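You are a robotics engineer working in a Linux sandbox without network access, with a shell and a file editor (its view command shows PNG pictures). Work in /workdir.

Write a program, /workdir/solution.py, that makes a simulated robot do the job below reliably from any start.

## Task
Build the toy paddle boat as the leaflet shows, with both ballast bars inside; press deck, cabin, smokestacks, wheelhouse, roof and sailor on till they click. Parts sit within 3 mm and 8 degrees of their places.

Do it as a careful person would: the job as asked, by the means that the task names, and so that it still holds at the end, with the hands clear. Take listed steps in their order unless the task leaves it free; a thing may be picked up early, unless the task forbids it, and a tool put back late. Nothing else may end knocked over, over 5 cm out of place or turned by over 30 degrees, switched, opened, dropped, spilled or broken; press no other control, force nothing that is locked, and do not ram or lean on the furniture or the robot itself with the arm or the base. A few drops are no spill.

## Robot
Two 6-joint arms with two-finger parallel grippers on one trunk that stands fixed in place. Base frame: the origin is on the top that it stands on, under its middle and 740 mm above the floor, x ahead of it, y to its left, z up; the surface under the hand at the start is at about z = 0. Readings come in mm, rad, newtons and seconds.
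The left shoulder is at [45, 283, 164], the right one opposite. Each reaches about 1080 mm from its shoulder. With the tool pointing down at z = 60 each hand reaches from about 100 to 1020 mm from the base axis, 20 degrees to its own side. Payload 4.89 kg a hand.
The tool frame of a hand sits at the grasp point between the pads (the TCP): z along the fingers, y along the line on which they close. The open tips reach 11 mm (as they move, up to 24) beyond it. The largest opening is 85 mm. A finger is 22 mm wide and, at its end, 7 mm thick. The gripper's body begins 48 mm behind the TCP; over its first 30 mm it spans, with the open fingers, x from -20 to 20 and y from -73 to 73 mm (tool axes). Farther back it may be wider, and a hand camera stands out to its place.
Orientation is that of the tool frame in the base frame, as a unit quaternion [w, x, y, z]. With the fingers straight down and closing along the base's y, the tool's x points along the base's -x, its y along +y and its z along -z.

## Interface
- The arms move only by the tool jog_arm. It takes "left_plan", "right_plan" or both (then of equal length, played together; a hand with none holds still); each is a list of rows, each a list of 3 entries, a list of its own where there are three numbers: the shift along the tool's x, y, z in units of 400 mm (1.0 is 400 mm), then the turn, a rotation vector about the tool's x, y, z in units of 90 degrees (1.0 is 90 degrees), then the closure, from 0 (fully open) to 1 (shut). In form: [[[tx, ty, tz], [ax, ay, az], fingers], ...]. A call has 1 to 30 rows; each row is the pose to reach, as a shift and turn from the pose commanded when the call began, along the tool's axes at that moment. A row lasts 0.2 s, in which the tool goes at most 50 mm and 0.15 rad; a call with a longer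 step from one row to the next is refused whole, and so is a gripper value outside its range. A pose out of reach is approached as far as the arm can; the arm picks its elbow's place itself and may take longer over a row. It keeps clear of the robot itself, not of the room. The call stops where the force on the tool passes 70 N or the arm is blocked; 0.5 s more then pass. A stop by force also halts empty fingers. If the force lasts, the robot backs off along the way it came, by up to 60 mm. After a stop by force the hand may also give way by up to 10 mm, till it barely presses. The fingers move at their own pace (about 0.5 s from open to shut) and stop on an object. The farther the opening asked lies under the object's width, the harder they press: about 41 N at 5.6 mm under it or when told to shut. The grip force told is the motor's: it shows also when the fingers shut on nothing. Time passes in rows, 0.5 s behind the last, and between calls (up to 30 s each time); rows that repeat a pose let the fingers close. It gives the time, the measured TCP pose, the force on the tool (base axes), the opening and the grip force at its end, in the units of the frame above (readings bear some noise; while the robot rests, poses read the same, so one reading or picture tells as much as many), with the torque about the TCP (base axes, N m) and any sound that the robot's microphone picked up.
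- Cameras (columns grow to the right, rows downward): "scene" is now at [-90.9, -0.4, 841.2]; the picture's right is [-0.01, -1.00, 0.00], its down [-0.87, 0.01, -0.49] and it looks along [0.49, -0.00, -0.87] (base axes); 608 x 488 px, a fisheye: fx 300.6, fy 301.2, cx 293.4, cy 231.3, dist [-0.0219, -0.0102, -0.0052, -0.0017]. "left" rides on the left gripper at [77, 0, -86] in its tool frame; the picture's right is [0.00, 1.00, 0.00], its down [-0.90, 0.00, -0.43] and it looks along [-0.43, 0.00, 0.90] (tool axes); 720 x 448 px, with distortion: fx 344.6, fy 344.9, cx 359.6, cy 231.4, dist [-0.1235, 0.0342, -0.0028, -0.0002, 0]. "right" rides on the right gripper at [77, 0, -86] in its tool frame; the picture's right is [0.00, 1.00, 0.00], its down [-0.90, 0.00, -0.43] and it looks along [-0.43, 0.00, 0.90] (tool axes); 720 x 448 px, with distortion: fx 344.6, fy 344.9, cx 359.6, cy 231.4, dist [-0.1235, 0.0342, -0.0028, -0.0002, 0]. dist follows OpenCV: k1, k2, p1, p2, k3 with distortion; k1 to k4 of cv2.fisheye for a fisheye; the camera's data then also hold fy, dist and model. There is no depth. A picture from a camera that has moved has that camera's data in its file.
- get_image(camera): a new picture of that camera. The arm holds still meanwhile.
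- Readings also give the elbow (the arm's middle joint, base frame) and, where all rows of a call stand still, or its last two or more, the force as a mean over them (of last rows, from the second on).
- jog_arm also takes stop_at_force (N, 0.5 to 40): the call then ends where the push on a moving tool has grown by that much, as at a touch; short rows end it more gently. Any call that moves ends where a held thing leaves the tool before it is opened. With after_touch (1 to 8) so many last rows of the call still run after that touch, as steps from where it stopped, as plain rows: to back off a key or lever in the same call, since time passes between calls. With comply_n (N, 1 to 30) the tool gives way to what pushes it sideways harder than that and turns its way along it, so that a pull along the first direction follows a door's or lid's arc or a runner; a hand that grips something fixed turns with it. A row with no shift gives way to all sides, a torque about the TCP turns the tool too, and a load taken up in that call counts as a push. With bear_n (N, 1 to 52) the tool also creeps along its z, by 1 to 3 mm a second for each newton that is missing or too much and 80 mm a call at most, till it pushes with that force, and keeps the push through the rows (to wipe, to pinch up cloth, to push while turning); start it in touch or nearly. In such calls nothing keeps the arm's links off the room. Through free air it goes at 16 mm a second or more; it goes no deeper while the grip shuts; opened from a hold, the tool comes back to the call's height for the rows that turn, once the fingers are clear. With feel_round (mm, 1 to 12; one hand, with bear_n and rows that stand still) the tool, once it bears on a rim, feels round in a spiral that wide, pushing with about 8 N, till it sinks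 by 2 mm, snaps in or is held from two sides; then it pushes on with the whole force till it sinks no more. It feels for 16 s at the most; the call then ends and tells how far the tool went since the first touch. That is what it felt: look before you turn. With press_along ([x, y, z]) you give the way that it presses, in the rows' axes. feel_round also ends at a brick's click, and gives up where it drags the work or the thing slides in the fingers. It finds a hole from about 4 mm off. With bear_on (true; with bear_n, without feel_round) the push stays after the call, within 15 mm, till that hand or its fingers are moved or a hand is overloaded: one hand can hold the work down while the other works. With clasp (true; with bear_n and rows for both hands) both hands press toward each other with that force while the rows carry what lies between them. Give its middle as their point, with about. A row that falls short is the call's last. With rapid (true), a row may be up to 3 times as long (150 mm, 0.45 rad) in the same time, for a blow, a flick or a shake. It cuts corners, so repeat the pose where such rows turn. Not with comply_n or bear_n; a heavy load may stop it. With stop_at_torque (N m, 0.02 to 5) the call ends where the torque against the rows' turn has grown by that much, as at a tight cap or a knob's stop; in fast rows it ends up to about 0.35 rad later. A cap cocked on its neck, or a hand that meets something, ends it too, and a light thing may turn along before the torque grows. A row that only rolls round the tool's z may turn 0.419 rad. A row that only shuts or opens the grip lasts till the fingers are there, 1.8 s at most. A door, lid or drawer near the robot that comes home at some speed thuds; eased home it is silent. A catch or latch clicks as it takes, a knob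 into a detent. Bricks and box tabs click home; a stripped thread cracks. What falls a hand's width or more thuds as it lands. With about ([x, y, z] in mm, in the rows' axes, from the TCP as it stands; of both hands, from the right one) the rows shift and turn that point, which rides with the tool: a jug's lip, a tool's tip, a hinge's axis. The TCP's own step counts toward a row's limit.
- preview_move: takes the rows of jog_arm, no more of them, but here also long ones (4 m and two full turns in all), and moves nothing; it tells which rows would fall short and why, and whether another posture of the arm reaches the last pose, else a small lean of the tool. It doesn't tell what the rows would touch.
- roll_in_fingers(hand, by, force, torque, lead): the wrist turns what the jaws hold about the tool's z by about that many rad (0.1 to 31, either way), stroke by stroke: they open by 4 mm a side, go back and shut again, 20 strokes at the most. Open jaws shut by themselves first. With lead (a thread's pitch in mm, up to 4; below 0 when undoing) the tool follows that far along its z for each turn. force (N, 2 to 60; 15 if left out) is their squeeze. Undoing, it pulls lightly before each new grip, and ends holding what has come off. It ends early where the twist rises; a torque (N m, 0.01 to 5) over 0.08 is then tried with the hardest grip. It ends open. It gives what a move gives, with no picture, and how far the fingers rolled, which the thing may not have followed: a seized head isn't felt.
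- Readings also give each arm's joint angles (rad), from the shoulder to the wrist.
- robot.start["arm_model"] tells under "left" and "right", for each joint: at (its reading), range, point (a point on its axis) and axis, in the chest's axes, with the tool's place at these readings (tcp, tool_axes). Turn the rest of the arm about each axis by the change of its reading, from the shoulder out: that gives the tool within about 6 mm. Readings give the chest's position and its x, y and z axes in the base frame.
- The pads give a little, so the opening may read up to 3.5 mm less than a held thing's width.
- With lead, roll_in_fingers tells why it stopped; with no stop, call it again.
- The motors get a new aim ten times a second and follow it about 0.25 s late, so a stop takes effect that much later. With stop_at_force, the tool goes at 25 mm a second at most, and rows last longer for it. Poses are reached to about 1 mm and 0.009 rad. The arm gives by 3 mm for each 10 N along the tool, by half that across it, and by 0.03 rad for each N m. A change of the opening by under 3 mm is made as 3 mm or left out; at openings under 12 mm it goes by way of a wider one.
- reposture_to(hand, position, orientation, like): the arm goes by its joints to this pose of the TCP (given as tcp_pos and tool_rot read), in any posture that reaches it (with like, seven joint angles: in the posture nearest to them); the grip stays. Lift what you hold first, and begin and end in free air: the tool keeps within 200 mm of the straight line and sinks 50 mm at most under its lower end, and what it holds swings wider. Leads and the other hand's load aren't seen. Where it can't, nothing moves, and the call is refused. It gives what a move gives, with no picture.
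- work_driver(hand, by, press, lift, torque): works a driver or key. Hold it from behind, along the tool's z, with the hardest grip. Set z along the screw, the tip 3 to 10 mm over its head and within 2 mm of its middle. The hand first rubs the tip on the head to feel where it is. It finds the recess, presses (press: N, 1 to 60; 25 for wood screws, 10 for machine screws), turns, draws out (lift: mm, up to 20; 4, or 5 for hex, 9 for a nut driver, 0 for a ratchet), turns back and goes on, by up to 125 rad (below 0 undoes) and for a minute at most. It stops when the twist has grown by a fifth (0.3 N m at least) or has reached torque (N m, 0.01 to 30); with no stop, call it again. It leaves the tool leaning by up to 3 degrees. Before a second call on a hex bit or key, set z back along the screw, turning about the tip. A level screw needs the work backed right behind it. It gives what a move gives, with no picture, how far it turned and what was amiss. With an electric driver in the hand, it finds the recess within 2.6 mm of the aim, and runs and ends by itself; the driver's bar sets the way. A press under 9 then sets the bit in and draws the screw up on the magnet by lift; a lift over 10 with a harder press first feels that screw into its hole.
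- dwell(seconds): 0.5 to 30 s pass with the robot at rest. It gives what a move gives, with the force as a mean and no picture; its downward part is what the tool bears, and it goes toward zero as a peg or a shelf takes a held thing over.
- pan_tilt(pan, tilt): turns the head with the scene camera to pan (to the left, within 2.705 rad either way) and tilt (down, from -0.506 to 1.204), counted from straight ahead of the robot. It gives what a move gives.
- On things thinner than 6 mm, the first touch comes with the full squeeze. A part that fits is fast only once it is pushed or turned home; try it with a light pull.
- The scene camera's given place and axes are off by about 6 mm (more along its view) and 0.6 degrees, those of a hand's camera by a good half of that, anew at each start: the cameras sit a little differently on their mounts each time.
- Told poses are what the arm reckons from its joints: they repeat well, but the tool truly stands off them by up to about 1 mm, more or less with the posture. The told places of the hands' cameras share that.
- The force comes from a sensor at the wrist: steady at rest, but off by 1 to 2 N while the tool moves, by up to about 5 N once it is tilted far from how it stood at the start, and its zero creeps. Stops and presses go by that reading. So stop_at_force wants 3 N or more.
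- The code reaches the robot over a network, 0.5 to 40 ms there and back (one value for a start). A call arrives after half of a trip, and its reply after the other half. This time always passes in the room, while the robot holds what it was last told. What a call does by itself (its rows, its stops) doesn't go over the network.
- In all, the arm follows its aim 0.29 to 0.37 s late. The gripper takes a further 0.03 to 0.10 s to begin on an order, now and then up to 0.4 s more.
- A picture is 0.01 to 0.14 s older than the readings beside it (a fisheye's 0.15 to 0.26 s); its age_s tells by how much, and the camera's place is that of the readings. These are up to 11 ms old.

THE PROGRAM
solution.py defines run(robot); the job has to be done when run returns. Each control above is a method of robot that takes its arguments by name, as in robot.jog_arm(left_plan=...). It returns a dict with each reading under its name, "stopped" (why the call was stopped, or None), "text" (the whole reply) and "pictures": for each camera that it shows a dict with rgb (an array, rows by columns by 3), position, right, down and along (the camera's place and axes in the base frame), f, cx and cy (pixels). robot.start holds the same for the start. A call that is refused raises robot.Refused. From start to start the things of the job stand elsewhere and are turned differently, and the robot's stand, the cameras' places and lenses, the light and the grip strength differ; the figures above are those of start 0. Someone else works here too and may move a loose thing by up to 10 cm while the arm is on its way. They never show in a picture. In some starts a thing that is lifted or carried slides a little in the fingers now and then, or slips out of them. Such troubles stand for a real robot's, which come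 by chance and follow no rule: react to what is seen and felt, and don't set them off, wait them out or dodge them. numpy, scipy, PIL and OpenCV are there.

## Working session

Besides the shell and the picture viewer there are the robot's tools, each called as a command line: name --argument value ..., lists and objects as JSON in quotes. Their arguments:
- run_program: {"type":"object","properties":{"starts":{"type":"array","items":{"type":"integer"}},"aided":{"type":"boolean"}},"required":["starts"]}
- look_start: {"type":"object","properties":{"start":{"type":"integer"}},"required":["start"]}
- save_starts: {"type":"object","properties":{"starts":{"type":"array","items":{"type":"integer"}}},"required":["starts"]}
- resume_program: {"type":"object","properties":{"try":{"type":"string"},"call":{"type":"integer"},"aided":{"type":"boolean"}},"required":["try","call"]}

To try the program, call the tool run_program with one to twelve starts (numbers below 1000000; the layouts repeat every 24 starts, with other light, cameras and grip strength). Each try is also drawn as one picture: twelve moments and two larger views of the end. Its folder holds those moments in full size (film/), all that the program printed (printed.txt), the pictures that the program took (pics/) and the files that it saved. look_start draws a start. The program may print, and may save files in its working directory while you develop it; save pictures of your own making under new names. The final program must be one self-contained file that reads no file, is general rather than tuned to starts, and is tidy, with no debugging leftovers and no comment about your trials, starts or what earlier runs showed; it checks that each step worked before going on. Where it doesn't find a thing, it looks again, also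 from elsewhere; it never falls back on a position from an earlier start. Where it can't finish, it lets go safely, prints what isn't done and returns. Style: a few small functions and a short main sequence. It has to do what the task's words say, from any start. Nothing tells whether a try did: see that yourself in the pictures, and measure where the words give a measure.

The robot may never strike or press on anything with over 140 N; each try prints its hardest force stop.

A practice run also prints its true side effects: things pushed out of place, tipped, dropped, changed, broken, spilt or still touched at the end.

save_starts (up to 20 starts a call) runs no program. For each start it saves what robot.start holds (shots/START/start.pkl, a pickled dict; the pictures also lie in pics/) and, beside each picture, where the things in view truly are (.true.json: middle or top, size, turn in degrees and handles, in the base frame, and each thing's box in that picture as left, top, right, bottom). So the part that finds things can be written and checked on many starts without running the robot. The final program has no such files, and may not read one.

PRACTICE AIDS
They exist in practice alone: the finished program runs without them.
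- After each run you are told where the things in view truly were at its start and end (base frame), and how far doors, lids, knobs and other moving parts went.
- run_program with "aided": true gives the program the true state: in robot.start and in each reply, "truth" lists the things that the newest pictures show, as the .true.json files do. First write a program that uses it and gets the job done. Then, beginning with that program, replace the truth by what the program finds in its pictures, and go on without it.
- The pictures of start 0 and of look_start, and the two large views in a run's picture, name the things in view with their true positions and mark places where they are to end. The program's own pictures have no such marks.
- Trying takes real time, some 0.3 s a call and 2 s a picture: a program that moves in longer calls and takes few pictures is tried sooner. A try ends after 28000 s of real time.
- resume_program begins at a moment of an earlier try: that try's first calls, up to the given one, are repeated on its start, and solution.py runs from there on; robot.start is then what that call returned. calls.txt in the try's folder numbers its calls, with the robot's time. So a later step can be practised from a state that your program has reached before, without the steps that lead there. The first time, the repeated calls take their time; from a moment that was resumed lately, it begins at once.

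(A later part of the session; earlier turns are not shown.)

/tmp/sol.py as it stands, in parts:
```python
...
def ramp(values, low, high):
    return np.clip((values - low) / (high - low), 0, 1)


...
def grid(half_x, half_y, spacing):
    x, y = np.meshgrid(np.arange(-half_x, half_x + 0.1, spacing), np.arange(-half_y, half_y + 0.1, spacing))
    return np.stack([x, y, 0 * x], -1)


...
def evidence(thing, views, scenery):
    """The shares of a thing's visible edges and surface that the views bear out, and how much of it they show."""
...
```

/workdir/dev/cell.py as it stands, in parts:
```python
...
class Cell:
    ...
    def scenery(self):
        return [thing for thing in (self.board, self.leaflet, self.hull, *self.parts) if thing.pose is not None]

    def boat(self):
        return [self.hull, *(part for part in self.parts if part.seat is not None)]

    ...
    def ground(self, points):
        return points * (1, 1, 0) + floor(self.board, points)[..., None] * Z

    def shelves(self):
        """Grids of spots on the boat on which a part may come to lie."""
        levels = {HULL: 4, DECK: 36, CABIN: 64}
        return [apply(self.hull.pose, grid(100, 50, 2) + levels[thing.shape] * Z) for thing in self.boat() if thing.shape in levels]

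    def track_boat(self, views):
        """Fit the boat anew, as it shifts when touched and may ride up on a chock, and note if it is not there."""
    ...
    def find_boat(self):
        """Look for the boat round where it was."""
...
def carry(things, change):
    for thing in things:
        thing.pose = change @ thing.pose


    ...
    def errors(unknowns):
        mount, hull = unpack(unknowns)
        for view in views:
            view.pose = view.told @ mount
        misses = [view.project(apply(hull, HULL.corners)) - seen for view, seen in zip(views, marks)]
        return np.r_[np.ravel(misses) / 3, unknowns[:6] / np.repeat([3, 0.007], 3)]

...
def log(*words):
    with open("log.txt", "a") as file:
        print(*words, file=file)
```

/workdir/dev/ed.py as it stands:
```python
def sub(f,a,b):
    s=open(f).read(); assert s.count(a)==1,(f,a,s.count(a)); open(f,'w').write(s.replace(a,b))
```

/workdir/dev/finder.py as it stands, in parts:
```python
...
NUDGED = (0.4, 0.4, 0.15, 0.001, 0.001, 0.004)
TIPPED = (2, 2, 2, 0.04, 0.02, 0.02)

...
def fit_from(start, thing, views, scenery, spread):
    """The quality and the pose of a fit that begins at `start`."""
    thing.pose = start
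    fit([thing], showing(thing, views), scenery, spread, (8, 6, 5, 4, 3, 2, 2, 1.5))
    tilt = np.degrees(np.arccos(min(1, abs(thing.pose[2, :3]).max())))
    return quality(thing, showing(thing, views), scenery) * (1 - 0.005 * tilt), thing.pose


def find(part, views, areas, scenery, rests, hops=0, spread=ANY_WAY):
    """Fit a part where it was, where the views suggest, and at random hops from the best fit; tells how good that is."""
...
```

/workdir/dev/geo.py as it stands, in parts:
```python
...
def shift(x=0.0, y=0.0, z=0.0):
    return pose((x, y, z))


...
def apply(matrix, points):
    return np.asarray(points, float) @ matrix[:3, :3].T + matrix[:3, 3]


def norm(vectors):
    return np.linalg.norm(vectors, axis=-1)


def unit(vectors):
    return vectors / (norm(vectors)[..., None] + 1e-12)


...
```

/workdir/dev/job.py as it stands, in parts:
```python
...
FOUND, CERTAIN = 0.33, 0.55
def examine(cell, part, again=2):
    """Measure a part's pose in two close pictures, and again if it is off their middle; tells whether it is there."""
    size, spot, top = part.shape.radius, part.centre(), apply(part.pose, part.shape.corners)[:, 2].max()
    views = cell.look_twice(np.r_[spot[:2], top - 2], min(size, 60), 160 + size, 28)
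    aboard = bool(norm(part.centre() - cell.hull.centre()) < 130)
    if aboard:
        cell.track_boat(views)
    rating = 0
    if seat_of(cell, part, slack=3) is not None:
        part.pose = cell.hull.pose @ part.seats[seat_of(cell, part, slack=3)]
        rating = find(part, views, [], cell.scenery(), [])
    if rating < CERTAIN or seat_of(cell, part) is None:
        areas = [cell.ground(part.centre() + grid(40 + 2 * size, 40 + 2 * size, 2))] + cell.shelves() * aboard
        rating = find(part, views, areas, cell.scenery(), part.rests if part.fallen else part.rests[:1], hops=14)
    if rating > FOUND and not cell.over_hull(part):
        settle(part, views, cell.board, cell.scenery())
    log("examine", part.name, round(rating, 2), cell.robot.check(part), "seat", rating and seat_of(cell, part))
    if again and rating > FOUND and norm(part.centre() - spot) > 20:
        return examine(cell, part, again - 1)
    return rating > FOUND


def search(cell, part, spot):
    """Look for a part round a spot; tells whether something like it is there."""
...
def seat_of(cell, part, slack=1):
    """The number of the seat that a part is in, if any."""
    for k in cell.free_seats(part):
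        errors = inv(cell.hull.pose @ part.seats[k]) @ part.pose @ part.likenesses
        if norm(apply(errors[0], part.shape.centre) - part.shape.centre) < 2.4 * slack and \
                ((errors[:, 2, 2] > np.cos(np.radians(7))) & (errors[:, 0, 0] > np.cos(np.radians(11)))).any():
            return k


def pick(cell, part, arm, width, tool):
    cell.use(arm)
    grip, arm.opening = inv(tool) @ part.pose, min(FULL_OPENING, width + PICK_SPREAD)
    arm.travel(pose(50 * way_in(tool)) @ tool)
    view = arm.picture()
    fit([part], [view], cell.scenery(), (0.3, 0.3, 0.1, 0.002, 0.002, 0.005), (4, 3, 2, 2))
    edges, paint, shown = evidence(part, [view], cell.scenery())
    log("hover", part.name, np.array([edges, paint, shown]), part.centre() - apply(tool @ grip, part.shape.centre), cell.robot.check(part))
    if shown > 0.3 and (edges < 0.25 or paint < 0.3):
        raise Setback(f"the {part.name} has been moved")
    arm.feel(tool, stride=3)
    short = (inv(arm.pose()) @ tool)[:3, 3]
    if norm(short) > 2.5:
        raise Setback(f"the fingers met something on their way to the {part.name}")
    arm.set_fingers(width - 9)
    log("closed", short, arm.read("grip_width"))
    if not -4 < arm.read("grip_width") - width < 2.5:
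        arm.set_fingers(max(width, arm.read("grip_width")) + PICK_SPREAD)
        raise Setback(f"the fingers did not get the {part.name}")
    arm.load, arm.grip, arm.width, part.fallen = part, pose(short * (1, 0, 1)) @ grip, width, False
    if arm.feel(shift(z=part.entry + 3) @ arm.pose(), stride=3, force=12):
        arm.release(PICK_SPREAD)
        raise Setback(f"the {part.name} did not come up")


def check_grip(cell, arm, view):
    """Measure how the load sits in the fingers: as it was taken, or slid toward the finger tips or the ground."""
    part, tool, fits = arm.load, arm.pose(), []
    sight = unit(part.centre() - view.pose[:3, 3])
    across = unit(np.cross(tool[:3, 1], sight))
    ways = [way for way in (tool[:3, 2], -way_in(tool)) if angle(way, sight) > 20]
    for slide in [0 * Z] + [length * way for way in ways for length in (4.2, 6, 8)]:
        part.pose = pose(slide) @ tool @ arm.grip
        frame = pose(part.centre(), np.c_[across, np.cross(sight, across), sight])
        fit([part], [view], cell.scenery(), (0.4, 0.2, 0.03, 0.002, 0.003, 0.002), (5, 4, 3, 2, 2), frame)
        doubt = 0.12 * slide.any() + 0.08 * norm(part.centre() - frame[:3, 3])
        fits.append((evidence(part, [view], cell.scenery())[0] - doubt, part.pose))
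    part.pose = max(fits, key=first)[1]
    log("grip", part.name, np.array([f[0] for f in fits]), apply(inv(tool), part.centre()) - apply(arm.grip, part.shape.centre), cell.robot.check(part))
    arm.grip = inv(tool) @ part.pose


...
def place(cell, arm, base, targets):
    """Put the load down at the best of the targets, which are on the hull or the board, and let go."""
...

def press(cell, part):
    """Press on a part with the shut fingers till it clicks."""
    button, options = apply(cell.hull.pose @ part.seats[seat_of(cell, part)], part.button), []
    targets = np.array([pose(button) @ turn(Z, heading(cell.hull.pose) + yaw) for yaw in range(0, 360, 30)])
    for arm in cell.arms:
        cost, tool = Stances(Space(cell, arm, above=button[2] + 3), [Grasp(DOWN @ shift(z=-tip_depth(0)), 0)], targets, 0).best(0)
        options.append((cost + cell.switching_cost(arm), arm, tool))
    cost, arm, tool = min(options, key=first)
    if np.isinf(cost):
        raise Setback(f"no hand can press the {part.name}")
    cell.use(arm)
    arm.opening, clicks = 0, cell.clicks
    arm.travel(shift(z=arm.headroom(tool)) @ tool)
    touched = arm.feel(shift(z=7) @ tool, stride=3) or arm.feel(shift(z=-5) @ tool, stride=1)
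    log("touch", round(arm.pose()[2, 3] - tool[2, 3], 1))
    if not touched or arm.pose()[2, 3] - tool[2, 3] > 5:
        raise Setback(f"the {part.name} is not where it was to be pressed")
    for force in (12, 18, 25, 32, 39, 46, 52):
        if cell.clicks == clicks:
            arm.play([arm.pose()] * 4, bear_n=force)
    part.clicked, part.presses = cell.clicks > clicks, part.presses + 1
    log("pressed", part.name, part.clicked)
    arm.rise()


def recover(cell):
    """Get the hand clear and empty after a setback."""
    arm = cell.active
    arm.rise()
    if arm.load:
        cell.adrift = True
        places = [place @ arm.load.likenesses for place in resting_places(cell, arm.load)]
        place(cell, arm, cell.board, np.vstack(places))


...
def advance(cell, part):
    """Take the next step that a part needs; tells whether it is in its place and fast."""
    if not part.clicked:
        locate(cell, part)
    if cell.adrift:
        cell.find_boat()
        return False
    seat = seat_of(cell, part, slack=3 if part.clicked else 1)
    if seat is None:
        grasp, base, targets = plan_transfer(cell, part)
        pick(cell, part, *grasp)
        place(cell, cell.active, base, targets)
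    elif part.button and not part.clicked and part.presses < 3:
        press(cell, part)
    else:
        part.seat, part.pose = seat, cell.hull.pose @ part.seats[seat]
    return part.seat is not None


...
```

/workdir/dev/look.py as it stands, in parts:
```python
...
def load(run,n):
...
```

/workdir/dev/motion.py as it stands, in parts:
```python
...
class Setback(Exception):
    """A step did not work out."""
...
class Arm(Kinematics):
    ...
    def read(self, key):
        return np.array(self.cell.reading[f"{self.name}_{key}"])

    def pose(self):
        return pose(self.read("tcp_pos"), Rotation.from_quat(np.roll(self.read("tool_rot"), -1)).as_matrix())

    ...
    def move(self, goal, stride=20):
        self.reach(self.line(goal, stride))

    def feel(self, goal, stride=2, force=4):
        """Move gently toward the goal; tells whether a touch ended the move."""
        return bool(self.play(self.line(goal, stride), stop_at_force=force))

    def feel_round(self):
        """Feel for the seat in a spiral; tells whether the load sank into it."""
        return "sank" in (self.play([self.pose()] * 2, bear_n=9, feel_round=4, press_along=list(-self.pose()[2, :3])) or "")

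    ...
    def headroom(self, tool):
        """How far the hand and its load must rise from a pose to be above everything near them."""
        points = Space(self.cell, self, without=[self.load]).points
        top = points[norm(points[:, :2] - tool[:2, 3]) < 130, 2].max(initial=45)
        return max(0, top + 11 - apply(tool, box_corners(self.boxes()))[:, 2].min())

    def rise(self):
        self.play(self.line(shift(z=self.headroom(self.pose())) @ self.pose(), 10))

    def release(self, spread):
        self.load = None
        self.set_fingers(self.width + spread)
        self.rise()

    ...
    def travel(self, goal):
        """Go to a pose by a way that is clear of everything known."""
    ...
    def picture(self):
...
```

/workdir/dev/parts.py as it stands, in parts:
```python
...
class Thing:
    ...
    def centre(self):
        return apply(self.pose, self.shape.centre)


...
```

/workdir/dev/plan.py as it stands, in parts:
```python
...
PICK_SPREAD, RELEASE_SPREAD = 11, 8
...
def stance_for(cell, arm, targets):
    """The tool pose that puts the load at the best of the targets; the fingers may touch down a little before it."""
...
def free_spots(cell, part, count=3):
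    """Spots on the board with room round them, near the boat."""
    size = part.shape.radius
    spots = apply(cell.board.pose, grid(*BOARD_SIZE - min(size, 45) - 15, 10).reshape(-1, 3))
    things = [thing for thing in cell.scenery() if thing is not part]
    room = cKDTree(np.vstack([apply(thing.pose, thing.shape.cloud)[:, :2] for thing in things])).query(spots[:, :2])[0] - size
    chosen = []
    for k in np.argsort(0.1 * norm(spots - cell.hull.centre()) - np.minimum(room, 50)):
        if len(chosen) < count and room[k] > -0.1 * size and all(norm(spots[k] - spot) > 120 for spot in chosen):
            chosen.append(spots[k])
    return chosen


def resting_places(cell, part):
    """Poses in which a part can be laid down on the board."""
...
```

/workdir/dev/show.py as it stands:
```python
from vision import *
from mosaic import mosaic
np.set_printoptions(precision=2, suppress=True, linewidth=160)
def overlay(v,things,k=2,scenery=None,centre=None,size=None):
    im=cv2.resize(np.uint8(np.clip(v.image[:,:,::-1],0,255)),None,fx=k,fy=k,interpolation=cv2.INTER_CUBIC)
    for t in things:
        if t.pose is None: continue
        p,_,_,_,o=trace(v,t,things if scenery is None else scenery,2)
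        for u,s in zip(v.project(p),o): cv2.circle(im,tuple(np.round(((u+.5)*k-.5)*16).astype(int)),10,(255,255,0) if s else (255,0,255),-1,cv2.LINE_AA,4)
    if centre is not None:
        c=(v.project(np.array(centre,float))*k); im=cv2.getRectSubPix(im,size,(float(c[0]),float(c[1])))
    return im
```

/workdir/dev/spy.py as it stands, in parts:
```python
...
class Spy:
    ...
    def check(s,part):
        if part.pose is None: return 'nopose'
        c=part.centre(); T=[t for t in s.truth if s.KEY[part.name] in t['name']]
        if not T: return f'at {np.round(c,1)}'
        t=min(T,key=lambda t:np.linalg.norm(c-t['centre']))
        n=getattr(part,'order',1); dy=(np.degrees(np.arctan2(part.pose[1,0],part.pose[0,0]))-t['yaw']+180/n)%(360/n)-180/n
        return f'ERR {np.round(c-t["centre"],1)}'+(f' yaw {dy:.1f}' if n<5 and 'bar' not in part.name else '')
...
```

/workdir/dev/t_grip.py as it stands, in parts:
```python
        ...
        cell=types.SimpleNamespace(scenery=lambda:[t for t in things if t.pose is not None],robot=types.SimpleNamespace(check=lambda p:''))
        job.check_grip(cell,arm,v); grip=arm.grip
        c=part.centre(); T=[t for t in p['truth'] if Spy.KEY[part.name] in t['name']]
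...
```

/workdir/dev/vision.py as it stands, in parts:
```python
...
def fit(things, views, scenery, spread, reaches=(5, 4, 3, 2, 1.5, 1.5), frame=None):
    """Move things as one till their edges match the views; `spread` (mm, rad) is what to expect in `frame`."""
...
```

```bash
cd /workdir; python - <<'E'
import re
s=open('dev/job.py').read()
a=s.index('def check_grip'); b=s.index('def press(')
s=s[:a]+'''def check_grip(cell, arm, view, lifted):
    """Measure how the load sits in the fingers: first across the line of sight, later by how far it slid toward their tips."""
    part, tool, fits = arm.load, arm.pose(), []
    way = tool[:3, 2] if lifted else unit(np.cross(tool[:3, 1], part.centre() - view.pose[:3, 3]))
    for slide in (0, 2.5, 5, 7.5) if lifted else (0,):
        part.pose = pose(slide * way) @ tool @ arm.grip
        frame = pose(part.centre(), np.c_[way, tool[:3, 1], np.cross(way, tool[:3, 1])])
        fit([part], [view], cell.scenery(), (0.5, 0.2, 0.035, 0.002, 0.003, 0.002), (5, 4, 3, 2, 2), frame)
        doubt = 0.04 * min(slide, 3) + 0.06 * norm(part.centre() - frame[:3, 3])
        fits.append((evidence(part, [view], cell.scenery())[0] - doubt, part.pose))
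    part.pose = max(fits, key=first)[1]
    log("grip", part.name, np.array([f[0] for f in fits]), apply(inv(tool), part.centre()) - apply(arm.grip, part.shape.centre), cell.robot.check(part))
    arm.grip = inv(tool) @ part.pose


def hover(cell, arm, base, targets, watching):
    """Bring the load just over the best of the targets, checking grip and boat on the way; gives that target."""
    part = arm.load
    for low in (False, True):
        tool = stance_for(cell, arm, base.pose @ targets)
        target = inv(base.pose) @ tool @ arm.grip
        arm.travel(shift(z=arm.headroom(tool)) @ tool)
        if low and arm.feel(shift(z=part.entry + 7) @ tool, stride=3):
            raise Setback(f"the {part.name} met something on its way down")
        view = arm.picture()
        check_grip(cell, arm, view, lifted=True)
        if watching:
            cell.track_boat([view])
        if watching and cell.adrift:
            cell.find_boat()
            return hover(cell, arm, base, targets, watching=False)
    return base.pose @ target


def lower(arm, tool, up, beyond):
    """Lower the load to a pose, and so far beyond, till it touches; tells how high above the pose that is."""
    arm.move(pose((arm.load.entry + 3.5) * up) @ tool, stride=2)
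    if not arm.feel(pose(-beyond * up) @ tool, stride=1) and beyond:
        raise Setback(f"nothing bears the {arm.load.name}")
    log("down", arm.pose()[:3, 3] - tool[:3, 3])
    return (arm.pose() - tool)[:3, 3] @ up


def insert(arm, tool, up, offsets):
    """Try the load's seat at each offset, then feel round for it; tells whether the load is in."""
    part = arm.load
    limit, sideways = min(4.5, part.entry / 2 + 0.7), unit(np.cross(tool[:3, 1], up))
    if part.drop:
        return lower(arm, tool, up, beyond=0) < limit
    for x, y in offsets:
        if lower(arm, pose(x * sideways + y * tool[:3, 1]) @ tool, up, beyond=9) < limit:
            return True
    sank = arm.feel_round()
    log("felt", arm.pose()[:3, 3] - tool[:3, 3], sank)
    return sank or (arm.pose() - tool)[:3, 3] @ up < limit


def mount(cell, arm, targets):
    """Put the load into one of its seats and let go; after a miss, measure the boat again and search wider."""
    part, clicks = arm.load, cell.clicks
    for offsets in ([(0, 0)], [(0, 0), (1.6, 0), (-1.6, 0), (0, 1.4), (0, -1.4), (3.2, 0), (-3.2, 0), (0, 0)]):
        if len(offsets) > 1:
            arm.rise()
            cell.find_boat()
        target = hover(cell, arm, cell.hull, targets, watching=True)
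        tool = target @ inv(arm.grip)
        if insert(arm, tool, cell.hull.pose[:3, 2], offsets):
            part.clicked, part.pose = cell.clicks > clicks, shift(z=-part.drop) @ target
            carry([part, *cell.boat()], shift(*(arm.pose() - tool)[:2, 3]) if len(offsets) == 1 else np.eye(4))
            return arm.release(RELEASE_SPREAD)
    raise Setback(f"the {part.name} does not go into its place")


def lay_down(cell, arm, targets):
    """Put the load down on the board and let go."""
    part, target = arm.load, hover(cell, arm, cell.board, targets, watching=False)
    lower(arm, target @ inv(arm.grip), Z, beyond=9)
    part.pose = target
    arm.release(RELEASE_SPREAD)


'''+s[b:]
open('dev/job.py','w').write(s)
import sys; sys.path.insert(0,'dev')
from ed import sub
sub('dev/job.py','''    if arm.feel(shift(z=part.entry + 3) @ arm.pose(), stride=3, force=12):
''','''    check_grip(cell, arm, arm.picture(), lifted=False)
    if arm.feel(shift(z=part.entry + 3) @ arm.pose(), stride=3, force=12):
''')
sub('dev/job.py','''        place(cell, arm, cell.board, np.vstack(places))
''','''        lay_down(cell, arm, inv(cell.board.pose) @ np.vstack(places))
''')
sub('dev/job.py','''        place(cell, cell.active, base, targets)
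''','''        (mount if base is cell.hull else lay_down)(cell, cell.active, inv(base.pose) @ targets)
''')
sub('dev/motion.py','feel_round=4','feel_round=3')
sub('dev/plan.py','''    for k in np.argsort(0.1 * norm(spots - cell.hull.centre()) - np.minimum(room, 50)):
''','''    exposure = ramp(apply(inv(cell.board.pose), spots)[:, 1], 0, -BOARD_SIZE[1])
    for k in np.argsort(0.1 * norm(spots - cell.hull.centre()) + 20 * exposure - np.minimum(room, 50)):
''')
sub('dev/plan.py','''"""Spots on the board with room round them, near the boat."""''','''"""Spots on the board with room round them, near the boat and away from the table's edge."""''')
sub('dev/t_grip.py','job.check_grip(cell,arm,v)','job.check_grip(cell,arm,v,True)')
E
cd dev; (OMP_NUM_THREADS=1 OPENBLAS_NUM_THREADS=1 python t_grip.py 19 0 > /tmp/g0 & OMP_NUM_THREADS=1 OPENBLAS_NUM_THREADS=1 python t_grip.py 19 1 > /tmp/g1; wait); cat /tmp/g0 /tmp/g1 | cut -c1-140
```

```text
019_start14 039 deck [ 9. 40. 52. 41.] moved [ 0.  -0.1  5.3] err [-0.2  1.2  0.2]
019_start14 051 cabin [16. 31. 34. 19.] moved [ 0.1 -0.3  4.4] err [-0.1  0.6  0.6]
019_start20 089 roof [65. 66. 49. 34.] moved [0.  0.2 2.2] err [-0.6 -0.2 -0.4]
ballast bar 8 [0.47 0.78 0.85 0.37 1.1  1.67]
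paddle wheel 4 [0.34 0.41 0.46 0.59 1.62 1.73]
deck 4 [0.52 0.61 0.65 0.76 0.94 1.19]
cabin 4 [0.34 0.54 0.61 0.54 0.72 0.83]
smokestack 12 [0.37 0.66 0.7  0.27 0.89 1.72]
wheelhouse 4 [0.59 0.66 0.79 0.75 0.95 1.12]
roof 23 [0.46 0.83 0.96 0.18 0.72 1.78]
life ring 2 [0.63 0.7  0.77 1.28 1.3  1.33]
sailor 4 [0.61 0.71 0.73 0.63 1.01 1.53]
mast 2 [0.77 0.81 0.85 0.64 1.13 1.62]
019_start13 070 smokestack [36. 45. 26. 25.] moved [ 0.  -0.7  2. ] err [-0.5 -1.1  2.1]
019_start17 093 life ring [28. 15. 22. 23.] moved [-0.  -0.8 -0. ] err [-1.1 -0.2 -1.8]
019_start17 108 life ring [51. 30. -1.  4.] moved [-0.  -0.5  0.1] err [ 1.9 -0.7 -0.4]
019_start17 109 life ring [45. 19.  3.  0.] moved [0.  0.2 0.1] err [ 2.3 -0.7 -0.7]
019_start23 025 ballast bar [51. 52. 31. 21.] moved [0.  0.3 1.5] err [ 0.6 -0.   0.3]
019_start23 079 roof [38. 47. 37. 11.] moved [0.1 0.2 2.6] err [-1.2 -0.3  1.7]
ballast bar 16 [0.52 0.8  0.96 0.45 0.85 1.48]
paddle wheel 8 [0.3  0.44 0.55 0.33 0.98 1.57]
deck 8 [0.58 0.63 0.68 0.39 0.7  0.91]
cabin 8 [0.42 0.54 0.66 0.19 0.47 0.81]
smokestack 24 [0.45 0.65 0.9  0.49 1.19 2.45]
wheelhouse 8 [0.59 0.67 0.73 0.35 0.85 1.12]
roof 8 [0.47 0.83 0.9  0.8  1.03 2.08]
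life ring 16 [0.28 0.47 0.86 0.39 1.38 2.48]
sailor 14 [0.22 0.66 0.83 0.3  1.06 1.81]
mast 8 [0.65 0.72 0.78 0.38 0.75 1.32]
```

```bash
cd /workdir; dev/lg 19:17 | grep -B7 -A5 "did not get the smoke" | cut -c1-150; dev/lg 19:17 | grep -i -A45 "examine life ring" | grep -v "boat \[" | cut -c1-130| head -70;  dev/lg 19:23 | grep -B6 -A6 "no hand can" | cut -c1-150;  dev/lg 19:14 | grep -B3 -A3 "been moved" | cut -c1-150; dev/lg 19:20 | grep -B3 -A3 "been moved" | cut -c1-150
```

```text
#216 touch 1.2
 #218 [436s] jog_arm r4 {'bear_n': 18} t=454 [561.8 -97.8 97.1] F=[-3.2 -1.9 17. ] w=0.0 g=31.3 heard: snap
#218 pressed cabin True
#224 P50 P51 examine smokestack 0.81 ERR [ 1. -0.1 -0.1] seat None
#224 plan smokestack 36.3 36.3
#230 P52 hover smokestack [0.91 0.92 0.88] [-1.39 -0.64 -0. ] ERR [-0.4 -0.7 -0.1]
#233 closed [ 0.87 0.03 -0.36] 7.0
#234 SETBACK the fingers did not get the smokestack
#240 P53 P54 examine smokestack 0 ERR [-12.4 -97.7 -0.1] seat 0
#246 P55 P56 search smokestack 0.84 ERR [ 1.1 -1. 0.1]
#252 P57 P58 examine smokestack 0.8 ERR [ 0.7 -0.8 -0.1] seat None
#252 plan smokestack 27.0 27.0
#256 P59 hover smokestack [0.68 0.94 0.88] [-0.87 -0.75 0.03] ERR [-0.1 -1.5 -0.1]
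#411 P85 P86 examine life ring 0.67 ERR [ 0.2 -1.1 -0.5] seat None
#411 plan life ring 22.4 22.4
#414 P87 hover life ring [0.75 0.85 0.9 ] [ 0.11 -0.18 0.08] ERR [ 0.3 -1.3 -0.4]
#417 closed [-0. -0.16 -0.38] 28.5
#422 P88 grip life ring [0.53 0.04 0.03 0.06] [-0.5 -0.54 -0.35] ERR [ 1. -1. 0.1]
#426 P89 grip life ring [0.55 0.09 0.05 0.01] [0.29 0.03 0.19] ERR [ 0.5 -0.9 0.4]
#429 down [-0.27 -0.44 0.21] True
#436 examine life ring 0.52 ERR [-1.4 -1.3 1.3] seat None
#436 plan life ring 21.1 21.1
#441 P92 hover life ring [0.57 0.95 0.74] [ 0.35 0.13 -0.06] ERR [-1. -1.2 1.2]
#444 closed [ 0.1 0.19 -1. ] 28.5
#449 P93 grip life ring [0.26 0.2 0.25 0.22 0.24 0.15 0.09] [-0.04 -0.76 -0.01] ERR [-0.1 -0.6 2. ]
#452 P94 grip life ring [ 0.28 0.06 0.09 0.02 0.08 -0.01 -0.03] [-0.15 -0.44 -0.09] ERR [-0.8 -0.8 1.4]
#455 down [-0.11 0.04 3.78] True
#463 examine life ring 0.56 ERR [ 0.1 -1.5 0.7] seat None
#463 plan life ring 25.0 25.0
#468 P97 hover life ring [0.49 0.85 0.14] [ 0.27 -0.39 -0.02] ERR [ 0.4 -1.8 0.7]
#471 closed [-0.18 0.63 -0.32] 28.5
#476 P98 grip life ring [ 0.44 0.23 -0. 0.01] [ 0.63 -0.15 0.44] ERR [ 0.5 -0.9 0.3]
#480 P99 grip life ring [ 0.41 -0.02 -0.01 0.02] [0.03 0.01 0.02] ERR [ 0.4 -1.3 0.7]
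#483 down [ 0.08 -0.11 2.86] True
#490 examine life ring 0.53 ERR [-0.4 -0.4 1. ] seat None
#490 plan life ring 20.5 20.5
#495 P102 hover life ring [0.52 0.94 0.76] [ 0.01 -0.35 -0.05] ERR [-0.4 -0.7 0.9]
#498 closed [ 0.09 0.72 -0.04] 28.2
#503 P103 grip life ring [0.31 0.26 0.23 0.15 0.25 0.05 0.04] [ 0.32 -1.16 0.25] ERR [-0.8 0.3 1.5]
#507 P104 grip life ring [ 0.33 0.07 0.01 -0.07 -0. -0.08 -0. ] [-0.28 -0.3 -0.19] ERR [-1.1 -0.1 1.5]
#510 down [-0.78 0.26 3.02] True
#518 examine life ring 0.56 ERR [ 0.2 -1.2 0.8] seat None
#518 plan life ring 19.8 19.8
#523 P107 hover life ring [0.47 0.92 0.21] [ 0.24 -0.28 -0.01] ERR [ 0.4 -1.5 0.8]
#526 closed [ 0.07 -0.35 -0.16] 28.8
#531 P108 grip life ring [ 0.5 0.01 -0.01 0.06] [ 0.03 -0.48 0.03] ERR [ 0.7 -1.7 1. ]
#535 P109 grip life ring [ 0.44 0.01 -0.02 0.02] [0.1 0.16 0.07] ERR [ 0.7 -2.1 1.4]
#538 down [ 0.12 -0.04 3.32] True
#545 examine life ring 0.54 ERR [-0.5 -0.7 1. ] seat None
#545 plan life ring 21.2 21.2
#550 P112 hover life ring [0.52 0.94 0.74] [ 0.11 -0.08 -0.06] ERR [-0.3 -0.8 0.9]
 #553 [1120s] jog_arm l1 t=1098 [554.6 -36.1 79.2] F=[-1.7 0.1 2.1] w=17.9 g=5.0 stopped in row 1 (left hand): the held thing left
#553 closed [0.19 0.04 0.61] 17.9
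#554 SETBACK the fingers did not get the life ring
#560 examine life ring 0.56 ERR [-0.5 -1.1 1.1] seat None
#560 plan life ring 26.1 26.1
#564 P115 hover life ring [0.55 0.93 0.16] [ 0.23 -0.67 -0.03] ERR [-0.3 -1.8 1.1]
#567 closed [ 0.12 -0.52 -0.34] 20.8
#568 SETBACK the fingers did not get the life ring
#574 examine life ring 0.61 ERR [ 0.6 -1.3 -1. ] seat 0
#580 P118 P119 examine sailor 0.77 ERR [ 0.2 -1.2 -0.7] seat None
#580 plan sailor inf 66.1
#583 P120 hover sailor [0.8 0.93 1. ] [-0.1 0.26 0.03] ERR [ 0.1 -0.9 -0.7]
#586 closed [ 0.14 0.28 -0.87] 36.8
#592 P121 grip sailor [0.81 0.25 0.17 0.13 0.25 0.17 0.13] [-0.13 -0.36 -0.09] ERR [-0.1 -1.2 -0.1]
#596 P122 grip sailor [0.75 0.2 0.17 0.13 0.2 0.17 0.13] [ 0.11 -0.03 0.07] ERR [ 0.9 -1.3 -0.8]
#599 down [-0.57 0.24 -0.19] True
#606 P123 P124 examine sailor 0.81 ERR [-0.3 -0.3 -0.7] seat None
#606 plan sailor 42.9 42.9
#612 P125 hover sailor [0.87 0.92 1. ] [ 0.5 -0.75 0.02] ERR [ 0.2 -1.1 -0.7]
#615 closed [-0.07 0.05 0.29] 16.6
#621 P126 grip sailor [0.57 0.04 0.1 0.02 0.07 0.07 0.03] [-0.36 -0.13 -0.27] ERR [ 0.6 0.7 -0.1]
#625 P127 grip sailor [ 0.54 -0.02 0.1 0.02 0.1 -0.07 -0.01] [-0.06 0.13 -0.05] ERR [0.6 0. 0. ]
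#628 down [-0.26 0.24 1.44] True
#635 examine sailor 0.79 ERR [ 0.8 -0.9 0.3] seat 0
#639 touch 0.7
 #640 [1338s] jog_arm r4 {'bear_n': 12} t=1301 [ 560.2 -144.2 106.1] F=[-1.5 -1. 10.3] w=0.0 g=30.9 heard: snap
#640 pressed sailor True
#646 examine mast 0.77 ERR [ 1.1 -0.5 0. ] seat None
#646 plan mast 7.1 7.1
#649 P132 hover mast [0.76 0.8 0.81] [-0.41 0.09 0.01] ERR [ 0.7 -0.4 0. ]
#652 closed [ 0.13 0.47 -0.25] 14.7
#656 P133 grip mast [0.7 0.33 0.24 0.21 0.33 0.23 0.2 ] [-0.03 -0. -0.02] ERR [ 0.6 -0.1 0.4]
#422 P87 grip life ring [ 0.67 -0.02 -0.04 -0.02 -0.03 -0.03 0. ] [-0.05 0.34 -0.05] ERR [0. 0.3 0.4]
#422  boat [ 0.12 -0.01 0.2 0.03 -0.05 0.01] [0.79 0.93 0.17] ERR [0. 0.8 0.1] yaw 0.0
#425 down [-0.36 0.09 0.13] True
#433 P88 P89  boat [-0.12 -0.7 0.13 -0.02 0.03 0.02] [0.8 0.95 0.24] ERR [0.4 0.8 0.3] yaw 0.0
#433 examine life ring 0.59 ERR [ 0.4 -0.8 0.9] seat None
#433 plan life ring inf inf
#433 SETBACK no hand can take the life ring
#440 P90 P91  boat [-0.12 0.02 0.25 -0.05 -0. 0.04] [0.83 0.93 0.24] ERR [0.3 0.7 0.5] yaw 0.1
#440 examine life ring 0.71 ERR [ 0.7 -0.4 0.1] seat 0
#446 P92 P93 examine sailor 0.87 ERR [ 0.7 -0.4 -0.7] seat None
#446 plan sailor inf 57.3
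#449 P94 hover sailor [0.87 0.93 1. ] [-0.16 0.03 0.03] ERR [ 0.5 -0.4 -0.7]
#452 closed [ 0.06 -0.08 -0.09] 36.9
#195 P43 P44 examine cabin 0.52 ERR [-0.2 1.5 -0. ] yaw -0.1 seat None
#195 plan cabin 17.4 17.4
#202 P45 hover cabin [0.04 0.27 0.88] [ 0.31 -0.29 0. ] ERR [ 25.1 -45.8 5. ] yaw -8.0
#202 SETBACK the cabin has been moved
#210 P46 P47 examine cabin 0.54 ERR [ 0.2 1.1 -0.2] yaw -0.9 seat None
#217 P48 P49 examine cabin 0.58 ERR [-0.5 0.5 -0.1] yaw -1.0 seat None
#217 plan cabin 10.4 10.4
#246 P55 P56 examine smokestack 0.82 ERR [-0. -0.3 -0.1] seat None
#246 plan smokestack 24.7 24.7
#249 P57 hover smokestack [0. 0. 0.92] [ 0.01 0.01 -0. ] ERR [-62. -73.3 -0.1]
#249 SETBACK the smokestack has been moved
#256 P58 P59 examine smokestack 0.86 ERR [-0.8 0.5 -0.1] seat None
#262 P60 P61 examine smokestack 0.82 ERR [ 0.1 0.3 -0.1] seat None
#262 plan smokestack 27.3 27.3
```

```bash
cd /workdir; python dev/look.py 19:17 90:9 91:9 92:9 93:9 95:9 96:9 116:9 117:9; cp v/a.png v/b.png; python dev/look.py 19:23 87:9 88:9 89:9 90:9; sed -n '/#426 /,/#432 /p;' runs/019_start17/log.txt | sed 's/stops so far[^|]*//' | cut -c1-150; python - <<'E'
import pickle,numpy as np
for s,ns in ((17,(89,90,91,95,96,100,105,110,116,117)),(23,(88,89,90))):
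  for n in ns:
    p=pickle.load(open(f'/workdir/runs/019_start{s}/v_{n:03d}.pkl','rb'))
    print(s,n,[{k:v for k,v in t.items() if k not in('box','name','handles')} for t in p['truth'] if 'ring' in t['name']], np.round(p['world']['poses'][12][:3,2:].T,2).tolist())
E
```

```text
    #426 [835s] dwell r0 {'seconds': 0.5} t=848 [ 188.1 -270.   571.7] F=[ 1.7 -0.1  0.2] w=84.8 g=0.0 
    #427 [836s] picture 89 left
grip life ring [0.55 0.09 0.05 0.01] [0.29 0.03 0.19] ERR [ 0.5 -0.9  0.4]
  boat [ 0.05 -0.02  0.02 -0.02  0.05 -0.07] [0.8  0.92 0.11] ERR [ 0.1 -1.1  0. ] yaw -0.1
    #428 [839s] jog_arm l2  t=850 [560.5 -33.2  86.1] F=[0.6 0.3 0.5] w=28.5 g=40.2 
    #429 [844s] jog_arm l24 {'stop_at_force': 4} t=854 [560.4 -33.3  71.6] F=[ 0.3 -0.2  1.1] w=28.5 g=39.7 stopped in row 19 (left hand): the force o
down [-0.27 -0.44  0.21] True
    #430 [845s] jog_arm l1  t=855 [560.4 -33.3  71.5] F=[ 0.4 -0.1  0. ] w=37.1 g=0.1 
    #431 [846s] jog_arm l8  t=857 [560.6 -33.2 149.1] F=[ 0.3 -0.1 -0.7] w=37.1 g=0.0 
    #432 [848s] jog_arm l12  t=860 [569.  -20.9 140.3] F=[ 0.7 -1.  -0.9] w=85.1 g=0.1 
17 89 [{'centre': [561.0, -38.0, 68.0], 'size': [29.0, 29.0, 9.0], 'yaw': 11.0, 'tilt': 1, 'foot_top_z': [64.0, 73.0]}] [[0.0, 0.0, 1.0], [561.55, -38.58, 64.04]]
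17 90 [{'centre': [561.0, -38.0, 50.0], 'size': [29.0, 29.0, 9.0], 'yaw': 11.0, 'tilt': 0, 'foot_top_z': [45.0, 54.0]}] [[-0.0, 0.0, 1.0], [560.91, -39.22, 45.13]]
17 91 [{'centre': [561.0, -38.0, 50.0], 'size': [29.0, 29.0, 9.0], 'yaw': 11.0, 'tilt': 0, 'foot_top_z': [45.0, 54.0]}] [[-0.0, 0.0, 1.0], [560.91, -39.22, 45.13]]
17 95 [{'centre': [560.0, -38.0, 50.0], 'size': [29.0, 29.0, 9.0], 'yaw': 13.0, 'tilt': 0, 'foot_top_z': [45.0, 54.0]}] [[-0.0, -0.0, 1.0], [559.38, -38.53, 45.47]]
17 96 [{'centre': [560.0, -38.0, 50.0], 'size': [29.0, 29.0, 9.0], 'yaw': 13.0, 'tilt': 0, 'foot_top_z': [45.0, 54.0]}] [[-0.0, -0.0, 1.0], [559.38, -38.53, 45.47]]
17 100 [{'centre': [560.0, -39.0, 50.0], 'size': [29.0, 29.0, 9.0], 'yaw': 16.0, 'tilt': 0, 'foot_top_z': [45.0, 54.0]}] [[-0.0, 0.0, 1.0], [560.89, -38.95, 45.13]]
17 105 [{'centre': [559.0, -38.0, 50.0], 'size': [29.0, 29.0, 9.0], 'yaw': -1.0, 'tilt': 0, 'foot_top_z': [45.0, 54.0]}] [[-0.0, -0.0, 1.0], [558.85, -38.09, 45.62]]
17 110 [{'centre': [559.0, -38.0, 50.0], 'size': [29.0, 29.0, 9.0], 'yaw': -1.0, 'tilt': 0, 'foot_top_z': [45.0, 54.0]}] [[-0.0, 0.0, 1.0], [560.19, -38.65, 45.1]]
17 116 [{'centre': [562.0, -37.0, 50.0], 'size': [29.0, 29.0, 9.0], 'yaw': 7.0, 'tilt': 0, 'foot_top_z': [45.0, 54.0]}] [[-0.1, -0.15, 0.98], [561.17, -39.09, 46.63]]
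17 117 [{'centre': [562.0, -37.0, 50.0], 'size': [29.0, 29.0, 9.0], 'yaw': 7.0, 'tilt': 0, 'foot_top_z': [45.0, 54.0]}] [[-0.1, -0.15, 0.98], [561.17, -39.09, 46.63]]
23 88 [{'centre': [560.0, -37.0, 50.0], 'size': [29.0, 29.0, 9.0], 'yaw': -78.0, 'tilt': 0, 'foot_top_z': [45.0, 54.0]}] [[-0.0, -0.0, 1.0], [560.64, -36.83, 45.33]]
23 89 [{'centre': [560.0, -37.0, 50.0], 'size': [29.0, 29.0, 9.0], 'yaw': -78.0, 'tilt': 0, 'foot_top_z': [45.0, 54.0]}] [[-0.0, -0.0, 1.0], [560.64, -36.83, 45.33]]
23 90 [{'centre': [560.0, -37.0, 50.0], 'size': [29.0, 29.0, 9.0], 'yaw': -78.0, 'tilt': 0, 'foot_top_z': [45.0, 54.0]}] [[-0.05, -0.18, 0.98], [560.67, -37.0, 46.51]]
```

View /workdir/v/b.png

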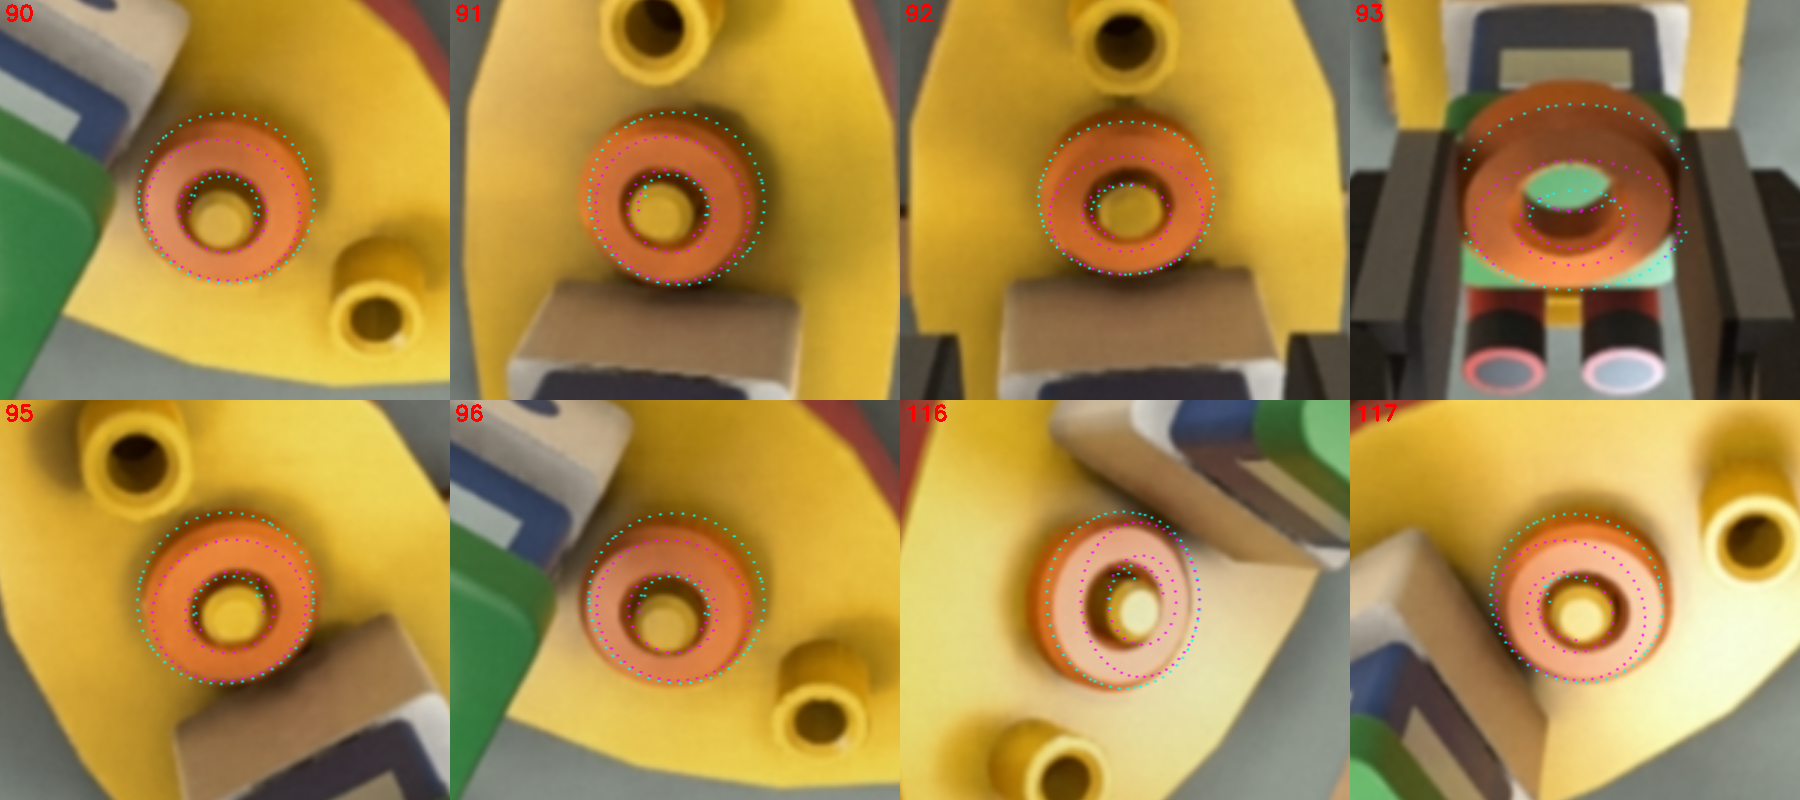

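```bash
cd /workdir; python - <<'E'
import sys; sys.path.insert(0,'dev')
from ed import sub
sub('dev/job.py','''    rating = 0
    if seat_of(cell, part, slack=3) is not None:
        part.pose = cell.hull.pose @ part.seats[seat_of(cell, part, slack=3)]
        rating = find(part, views, [], cell.scenery(), [])
    if rating < CERTAIN or seat_of(cell, part) is None:
        areas = [cell.ground(part.centre() + grid(40 + 2 * size, 40 + 2 * size, 2))] + cell.shelves() * aboard
        rating = find(part, views, areas, cell.scenery(), part.rests if part.fallen else part.rests[:1], hops=14)
''','''    seat, seated = seat_of(cell, part, slack=3), (0, part.pose)
    if seat is not None:
        seated = fit_from(cell.hull.pose @ part.seats[seat], part, views, cell.scenery(), SEATED)
    rating = seated[0]
    if rating < CERTAIN:
        areas = [cell.ground(part.centre() + grid(40 + 2 * size, 40 + 2 * size, 2))] + cell.shelves() * aboard
        rating = find(part, views, areas, cell.scenery(), part.rests if part.fallen else part.rests[:1], hops=14)
    log("seated", round(seated[0], 2), round(rating, 2)) if seat is not None else None
    if seated[0] > max(FOUND, 0.8 * rating):
        rating, part.pose = seated
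''')
sub('dev/job.py','''((errors[:, 2, 2] > np.cos(np.radians(7))) & (errors[:, 0, 0] > np.cos(np.radians(11)))).any():''','''((errors[:, 2, 2] > np.cos(np.radians(7 * slack))) & (errors[:, 0, 0] > np.cos(np.radians(11 * slack)))).any():''')
sub('dev/finder.py','''TIPPED =''','''SEATED = (0.4, 0.4, 0.2, 0.004, 0.004, 0.004)
TIPPED =''')
E
cat > dev/t_seat.py <<'E'
"""seated hypothesis against the free fit on every examine of a part near its seat"""
from look import *
import job,cell as C,types,re
from spy import Spy
np.set_printoptions(precision=1, suppress=True, linewidth=200)
C.log=job.log=lambda *a:0
for run in sorted(glob.glob('/workdir/runs/0*')):
    if int(run.split('/')[-1][:3])<int(sys.argv[1]) or int(run.split('start')[-1])//2%2!=int(sys.argv[2]) or not glob.glob(run+'/log.txt'): continue
    pics=[]; out=[]
    for line in open(run+'/log.txt'):
        m=re.search(r'\] picture (\d+)',line)
        if m: pics.append(int(m[1]))
        if not line.startswith('examine'): continue
        vs=[load(run,n) for n in pics[-2:]]; things=vs[-1][1]; views=[v for v,_ in vs]
        c=C.Cell.__new__(C.Cell); c.board,c.leaflet,c.hull,*c.parts=things; c.adrift=False
        if abs(np.linalg.det(c.hull.pose)-1)>1e-3: continue
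        s=Spy.__new__(Spy); s.truth=views[-1].p['truth']; c.robot=s
        for part in c.parts:
            if line.startswith('examine '+part.name) and part.seat is None and part.pose is not None and job.seat_of(c,part,3) is not None:
                c.track_boat(views); k=job.seat_of(c,part,3)
                if k is None: continue
                r,P=fit_from(c.hull.pose@part.seats[k],part,views,c.scenery(),SEATED); ok=job.seat_of(c,part)
                r2=find(part,views,[],c.scenery(),[],hops=6)
                part.pose=c.hull.pose@part.seats[k]; T=[t for t in s.truth if Spy.KEY[part.name] in t['name']]
                e=min([norm(part.centre()-t['centre']) for t in T],default=-1)
                out.append(f'{part.name[:5]}{pics[-1]}:{r*100:.0f}/{r2*100:.0f}'+('' if ok is not None else 'X')+(f'(true off {e:.0f})' if e>2.5 else ''))
    print(run[-11:],' '.join(out),flush=True)
E
cd dev; export OMP_NUM_THREADS=1 OPENBLAS_NUM_THREADS=1; time (python t_seat.py 18 0 > /tmp/g0 2>&1 & python t_seat.py 18 1 > /tmp/g1 2>&1; wait); cat /tmp/g0 /tmp/g1 | cut -c1-600
```

```text
018_start12 balla21:92/92 balla31:92/93 paddl41:60/61 deck48:69/69 cabin55:68/68 smoke67:83/85 smoke79:88/88 wheel86:63/64 roof93:74/75 life 100:53/53 sailo112:60/62 mast119:63/62
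018_start13 balla51:98/97 balla58:100/100 paddl65:67/67 deck72:62/62 cabin79:69/69 smoke91:88/88 smoke103:87/88 wheel110:65/66 roof117:73/74
018_start16 balla21:96/97 balla40:94/94 paddl64:62/62 deck71:63/64 cabin78:66/65 smoke95:75/75 wheel102:63/63 roof109:67/67
018_start17 balla27:69/90X(true off 5)
018_start20 balla21:95/95 balla31:57/92(true off 3) balla36:98/99 paddl48:64/66 deck55:69/70 cabin62:68/68 smoke69:81/81 smoke76:84/83 wheel83:63/64 roof90:76/78
019_start13 balla21:97/98 balla28:98/98 paddl35:66/65 deck42:68/68 cabin49:68/67 smoke61:77/77 smoke73:80/82 wheel80:63/65 roof87:75/75 life 94:65/66 mast106:67/70 paddl108:66/66 life 110:60/61
019_start17 balla21:79/79 balla28:92/93 paddl35:67/67 deck42:67/67 cabin49:62/62 smoke63:77/79 smoke70:72/73 wheel77:64/64 roof84:80/80 life 91:47/52 life 96:50/57 life 101:51/53 life 106:51/56 life 111:47/54 life 114:52/56 life 117:60/59 sailo129:75/77 mast136:64/64 paddl138:58/58 life 140:54/55
019_start20 balla26:97/97 balla33:97/96 paddl40:69/69 deck47:69/70 cabin54:67/67 smoke66:82/84X(true off 3) smoke71:79/79 smoke78:88/85 wheel85:67/67
018_start11 balla21:93/94 balla28:94/94 paddl35:65/64 deck42:66/67 cabin49:69/69 smoke56:92/92 smoke63:86/86 wheel70:69/69 roof77:92/92 life 84:61/62 mast99:49/52 paddl101:57/57 life 103:52/50
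018_start14 balla21:93/95 balla28:67/66
018_start15 balla21:78/96X(true off 5) balla26:92/95 balla33:96/98 paddl43:70/65 deck50:66/67 cabin57:67/67 smoke69:81/82 smoke79:80/79 wheel86:70/70 roof93:94/94 life 103:63/64 sailo120:69/70
019_start14 balla21:95/97 balla28:82/82 paddl35:64/63 deck42:53/53 cabin54:60/60 smoke66:89/89 smoke73:62/61(true off 3) wheel80:72/72 roof87:96/96 life 94:64/63 sailo106:74/75 mast113:62/64 paddl115:68/66 life 117:48/49
019_start15 balla21:98/97 balla28:95/94 paddl35:66/66 deck42:68/69 cabin49:68/68 smoke56:75/76 smoke68:87/87 wheel75:70/68 roof82:95/95 life 89:61/64 mast106:71/73 paddl108:63/63 life 110:51/51
019_start23 balla21:96/96 balla28:99/99 paddl35:70/68 deck42:61/62 cabin49:68/69 smoke56:79/79 smoke68:87/89 wheel75:63/63 roof82:96/96 life 89:67/67 life 91:69/70 mast108:70/69 paddl110:67/67 life 112:71/71
real	3m50.392s
user	7m6.489s
sys	0m2.016s
```

```bash
cd /workdir; python - <<'E'
import sys; sys.path.insert(0,'dev')
from ed import sub
s=open('dev/job.py').read()
a=s.index('    seat, seated = seat_of'); b=s.index('    if rating > FOUND and not cell.over_hull')
s=s[:a]+'''    seat, rating, seated = seat_of(cell, part, slack=3), 0, (0, None)
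    if seat is not None:
        seated = fit_from(cell.hull.pose @ part.seats[seat], part, views, cell.scenery(), SEATED)
        seated = seated if seat_of(cell, part) is not None else (0, None)
        rating = find(part, views, [], cell.scenery(), [], hops=4)
    if rating < CERTAIN or not seated[0]:
        areas = [cell.ground(part.centre() + grid(40 + 2 * size, 40 + 2 * size, 2))] + cell.shelves() * aboard
        rating = find(part, views, areas, cell.scenery(), part.rests if part.fallen else part.rests[:1], hops=14)
    log("seated", round(seated[0], 2), round(rating, 2)) if seat is not None else None
    if seated[0] > 0.8 * rating:
        part.pose = seated[1]
'''+s[b:]
open('dev/job.py','w').write(s)
sub('dev/job.py','''    log("seated", round(seated[0], 2), round(rating, 2)) if seat is not None else None
''','''    log("seated", round(seated[0], 2), round(rating, 2))
''')
sub('dev/job.py','''        places = [place @ arm.load.likenesses for place in resting_places(cell, arm.load)]
        lay_down(cell, arm, inv(cell.board.pose) @ np.vstack(places))
''','''        places = np.reshape([place @ arm.load.likenesses for place in resting_places(cell, arm.load)], (-1, 4, 4))
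        lay_down(cell, arm, inv(cell.board.pose) @ places)
''')
E
cat dev/build.py; sed -n '/def cheapest/,/^$/p' dev/geo.py dev/arm.py
```

```text
"""Concatenate the dev modules into the self-contained solution."""
import re,sys
text=''
for m in 'geo parts arm vision motion finder cell plan job'.split():
    s=open(f'/workdir/dev/{m}.py').read()
    s=re.sub(r'^from \w+ import \*\n','',s,flags=re.M)
    s=re.sub(r'^def log\(.*\n(    .*\n)+','',s,flags=re.M)
    s=re.sub(r'^ *log\(.*\n','',s,flags=re.M)
    text+=s.strip('\n')+'\n\n\n'
text=open('/workdir/dev/head.txt').read()+text.strip('\n')+'\n'
assert 'log(' not in text.replace('log2(','') and 'robot.check' not in text
compile(text,'solution','exec')
open(sys.argv[1] if len(sys.argv)>1 else '/workdir/solution.py','w').write(text)
print(len(text.splitlines()),'lines')
def cheapest(bounds, rate):
    """The least of the (cost, option) pairs rate(k), whose costs are at least bounds[k]."""
    best = np.inf, None
    for k in np.argsort(bounds):
        if bounds[k] >= best[0]:
            break
        best = min(best, rate(k), key=first)
    return best
```

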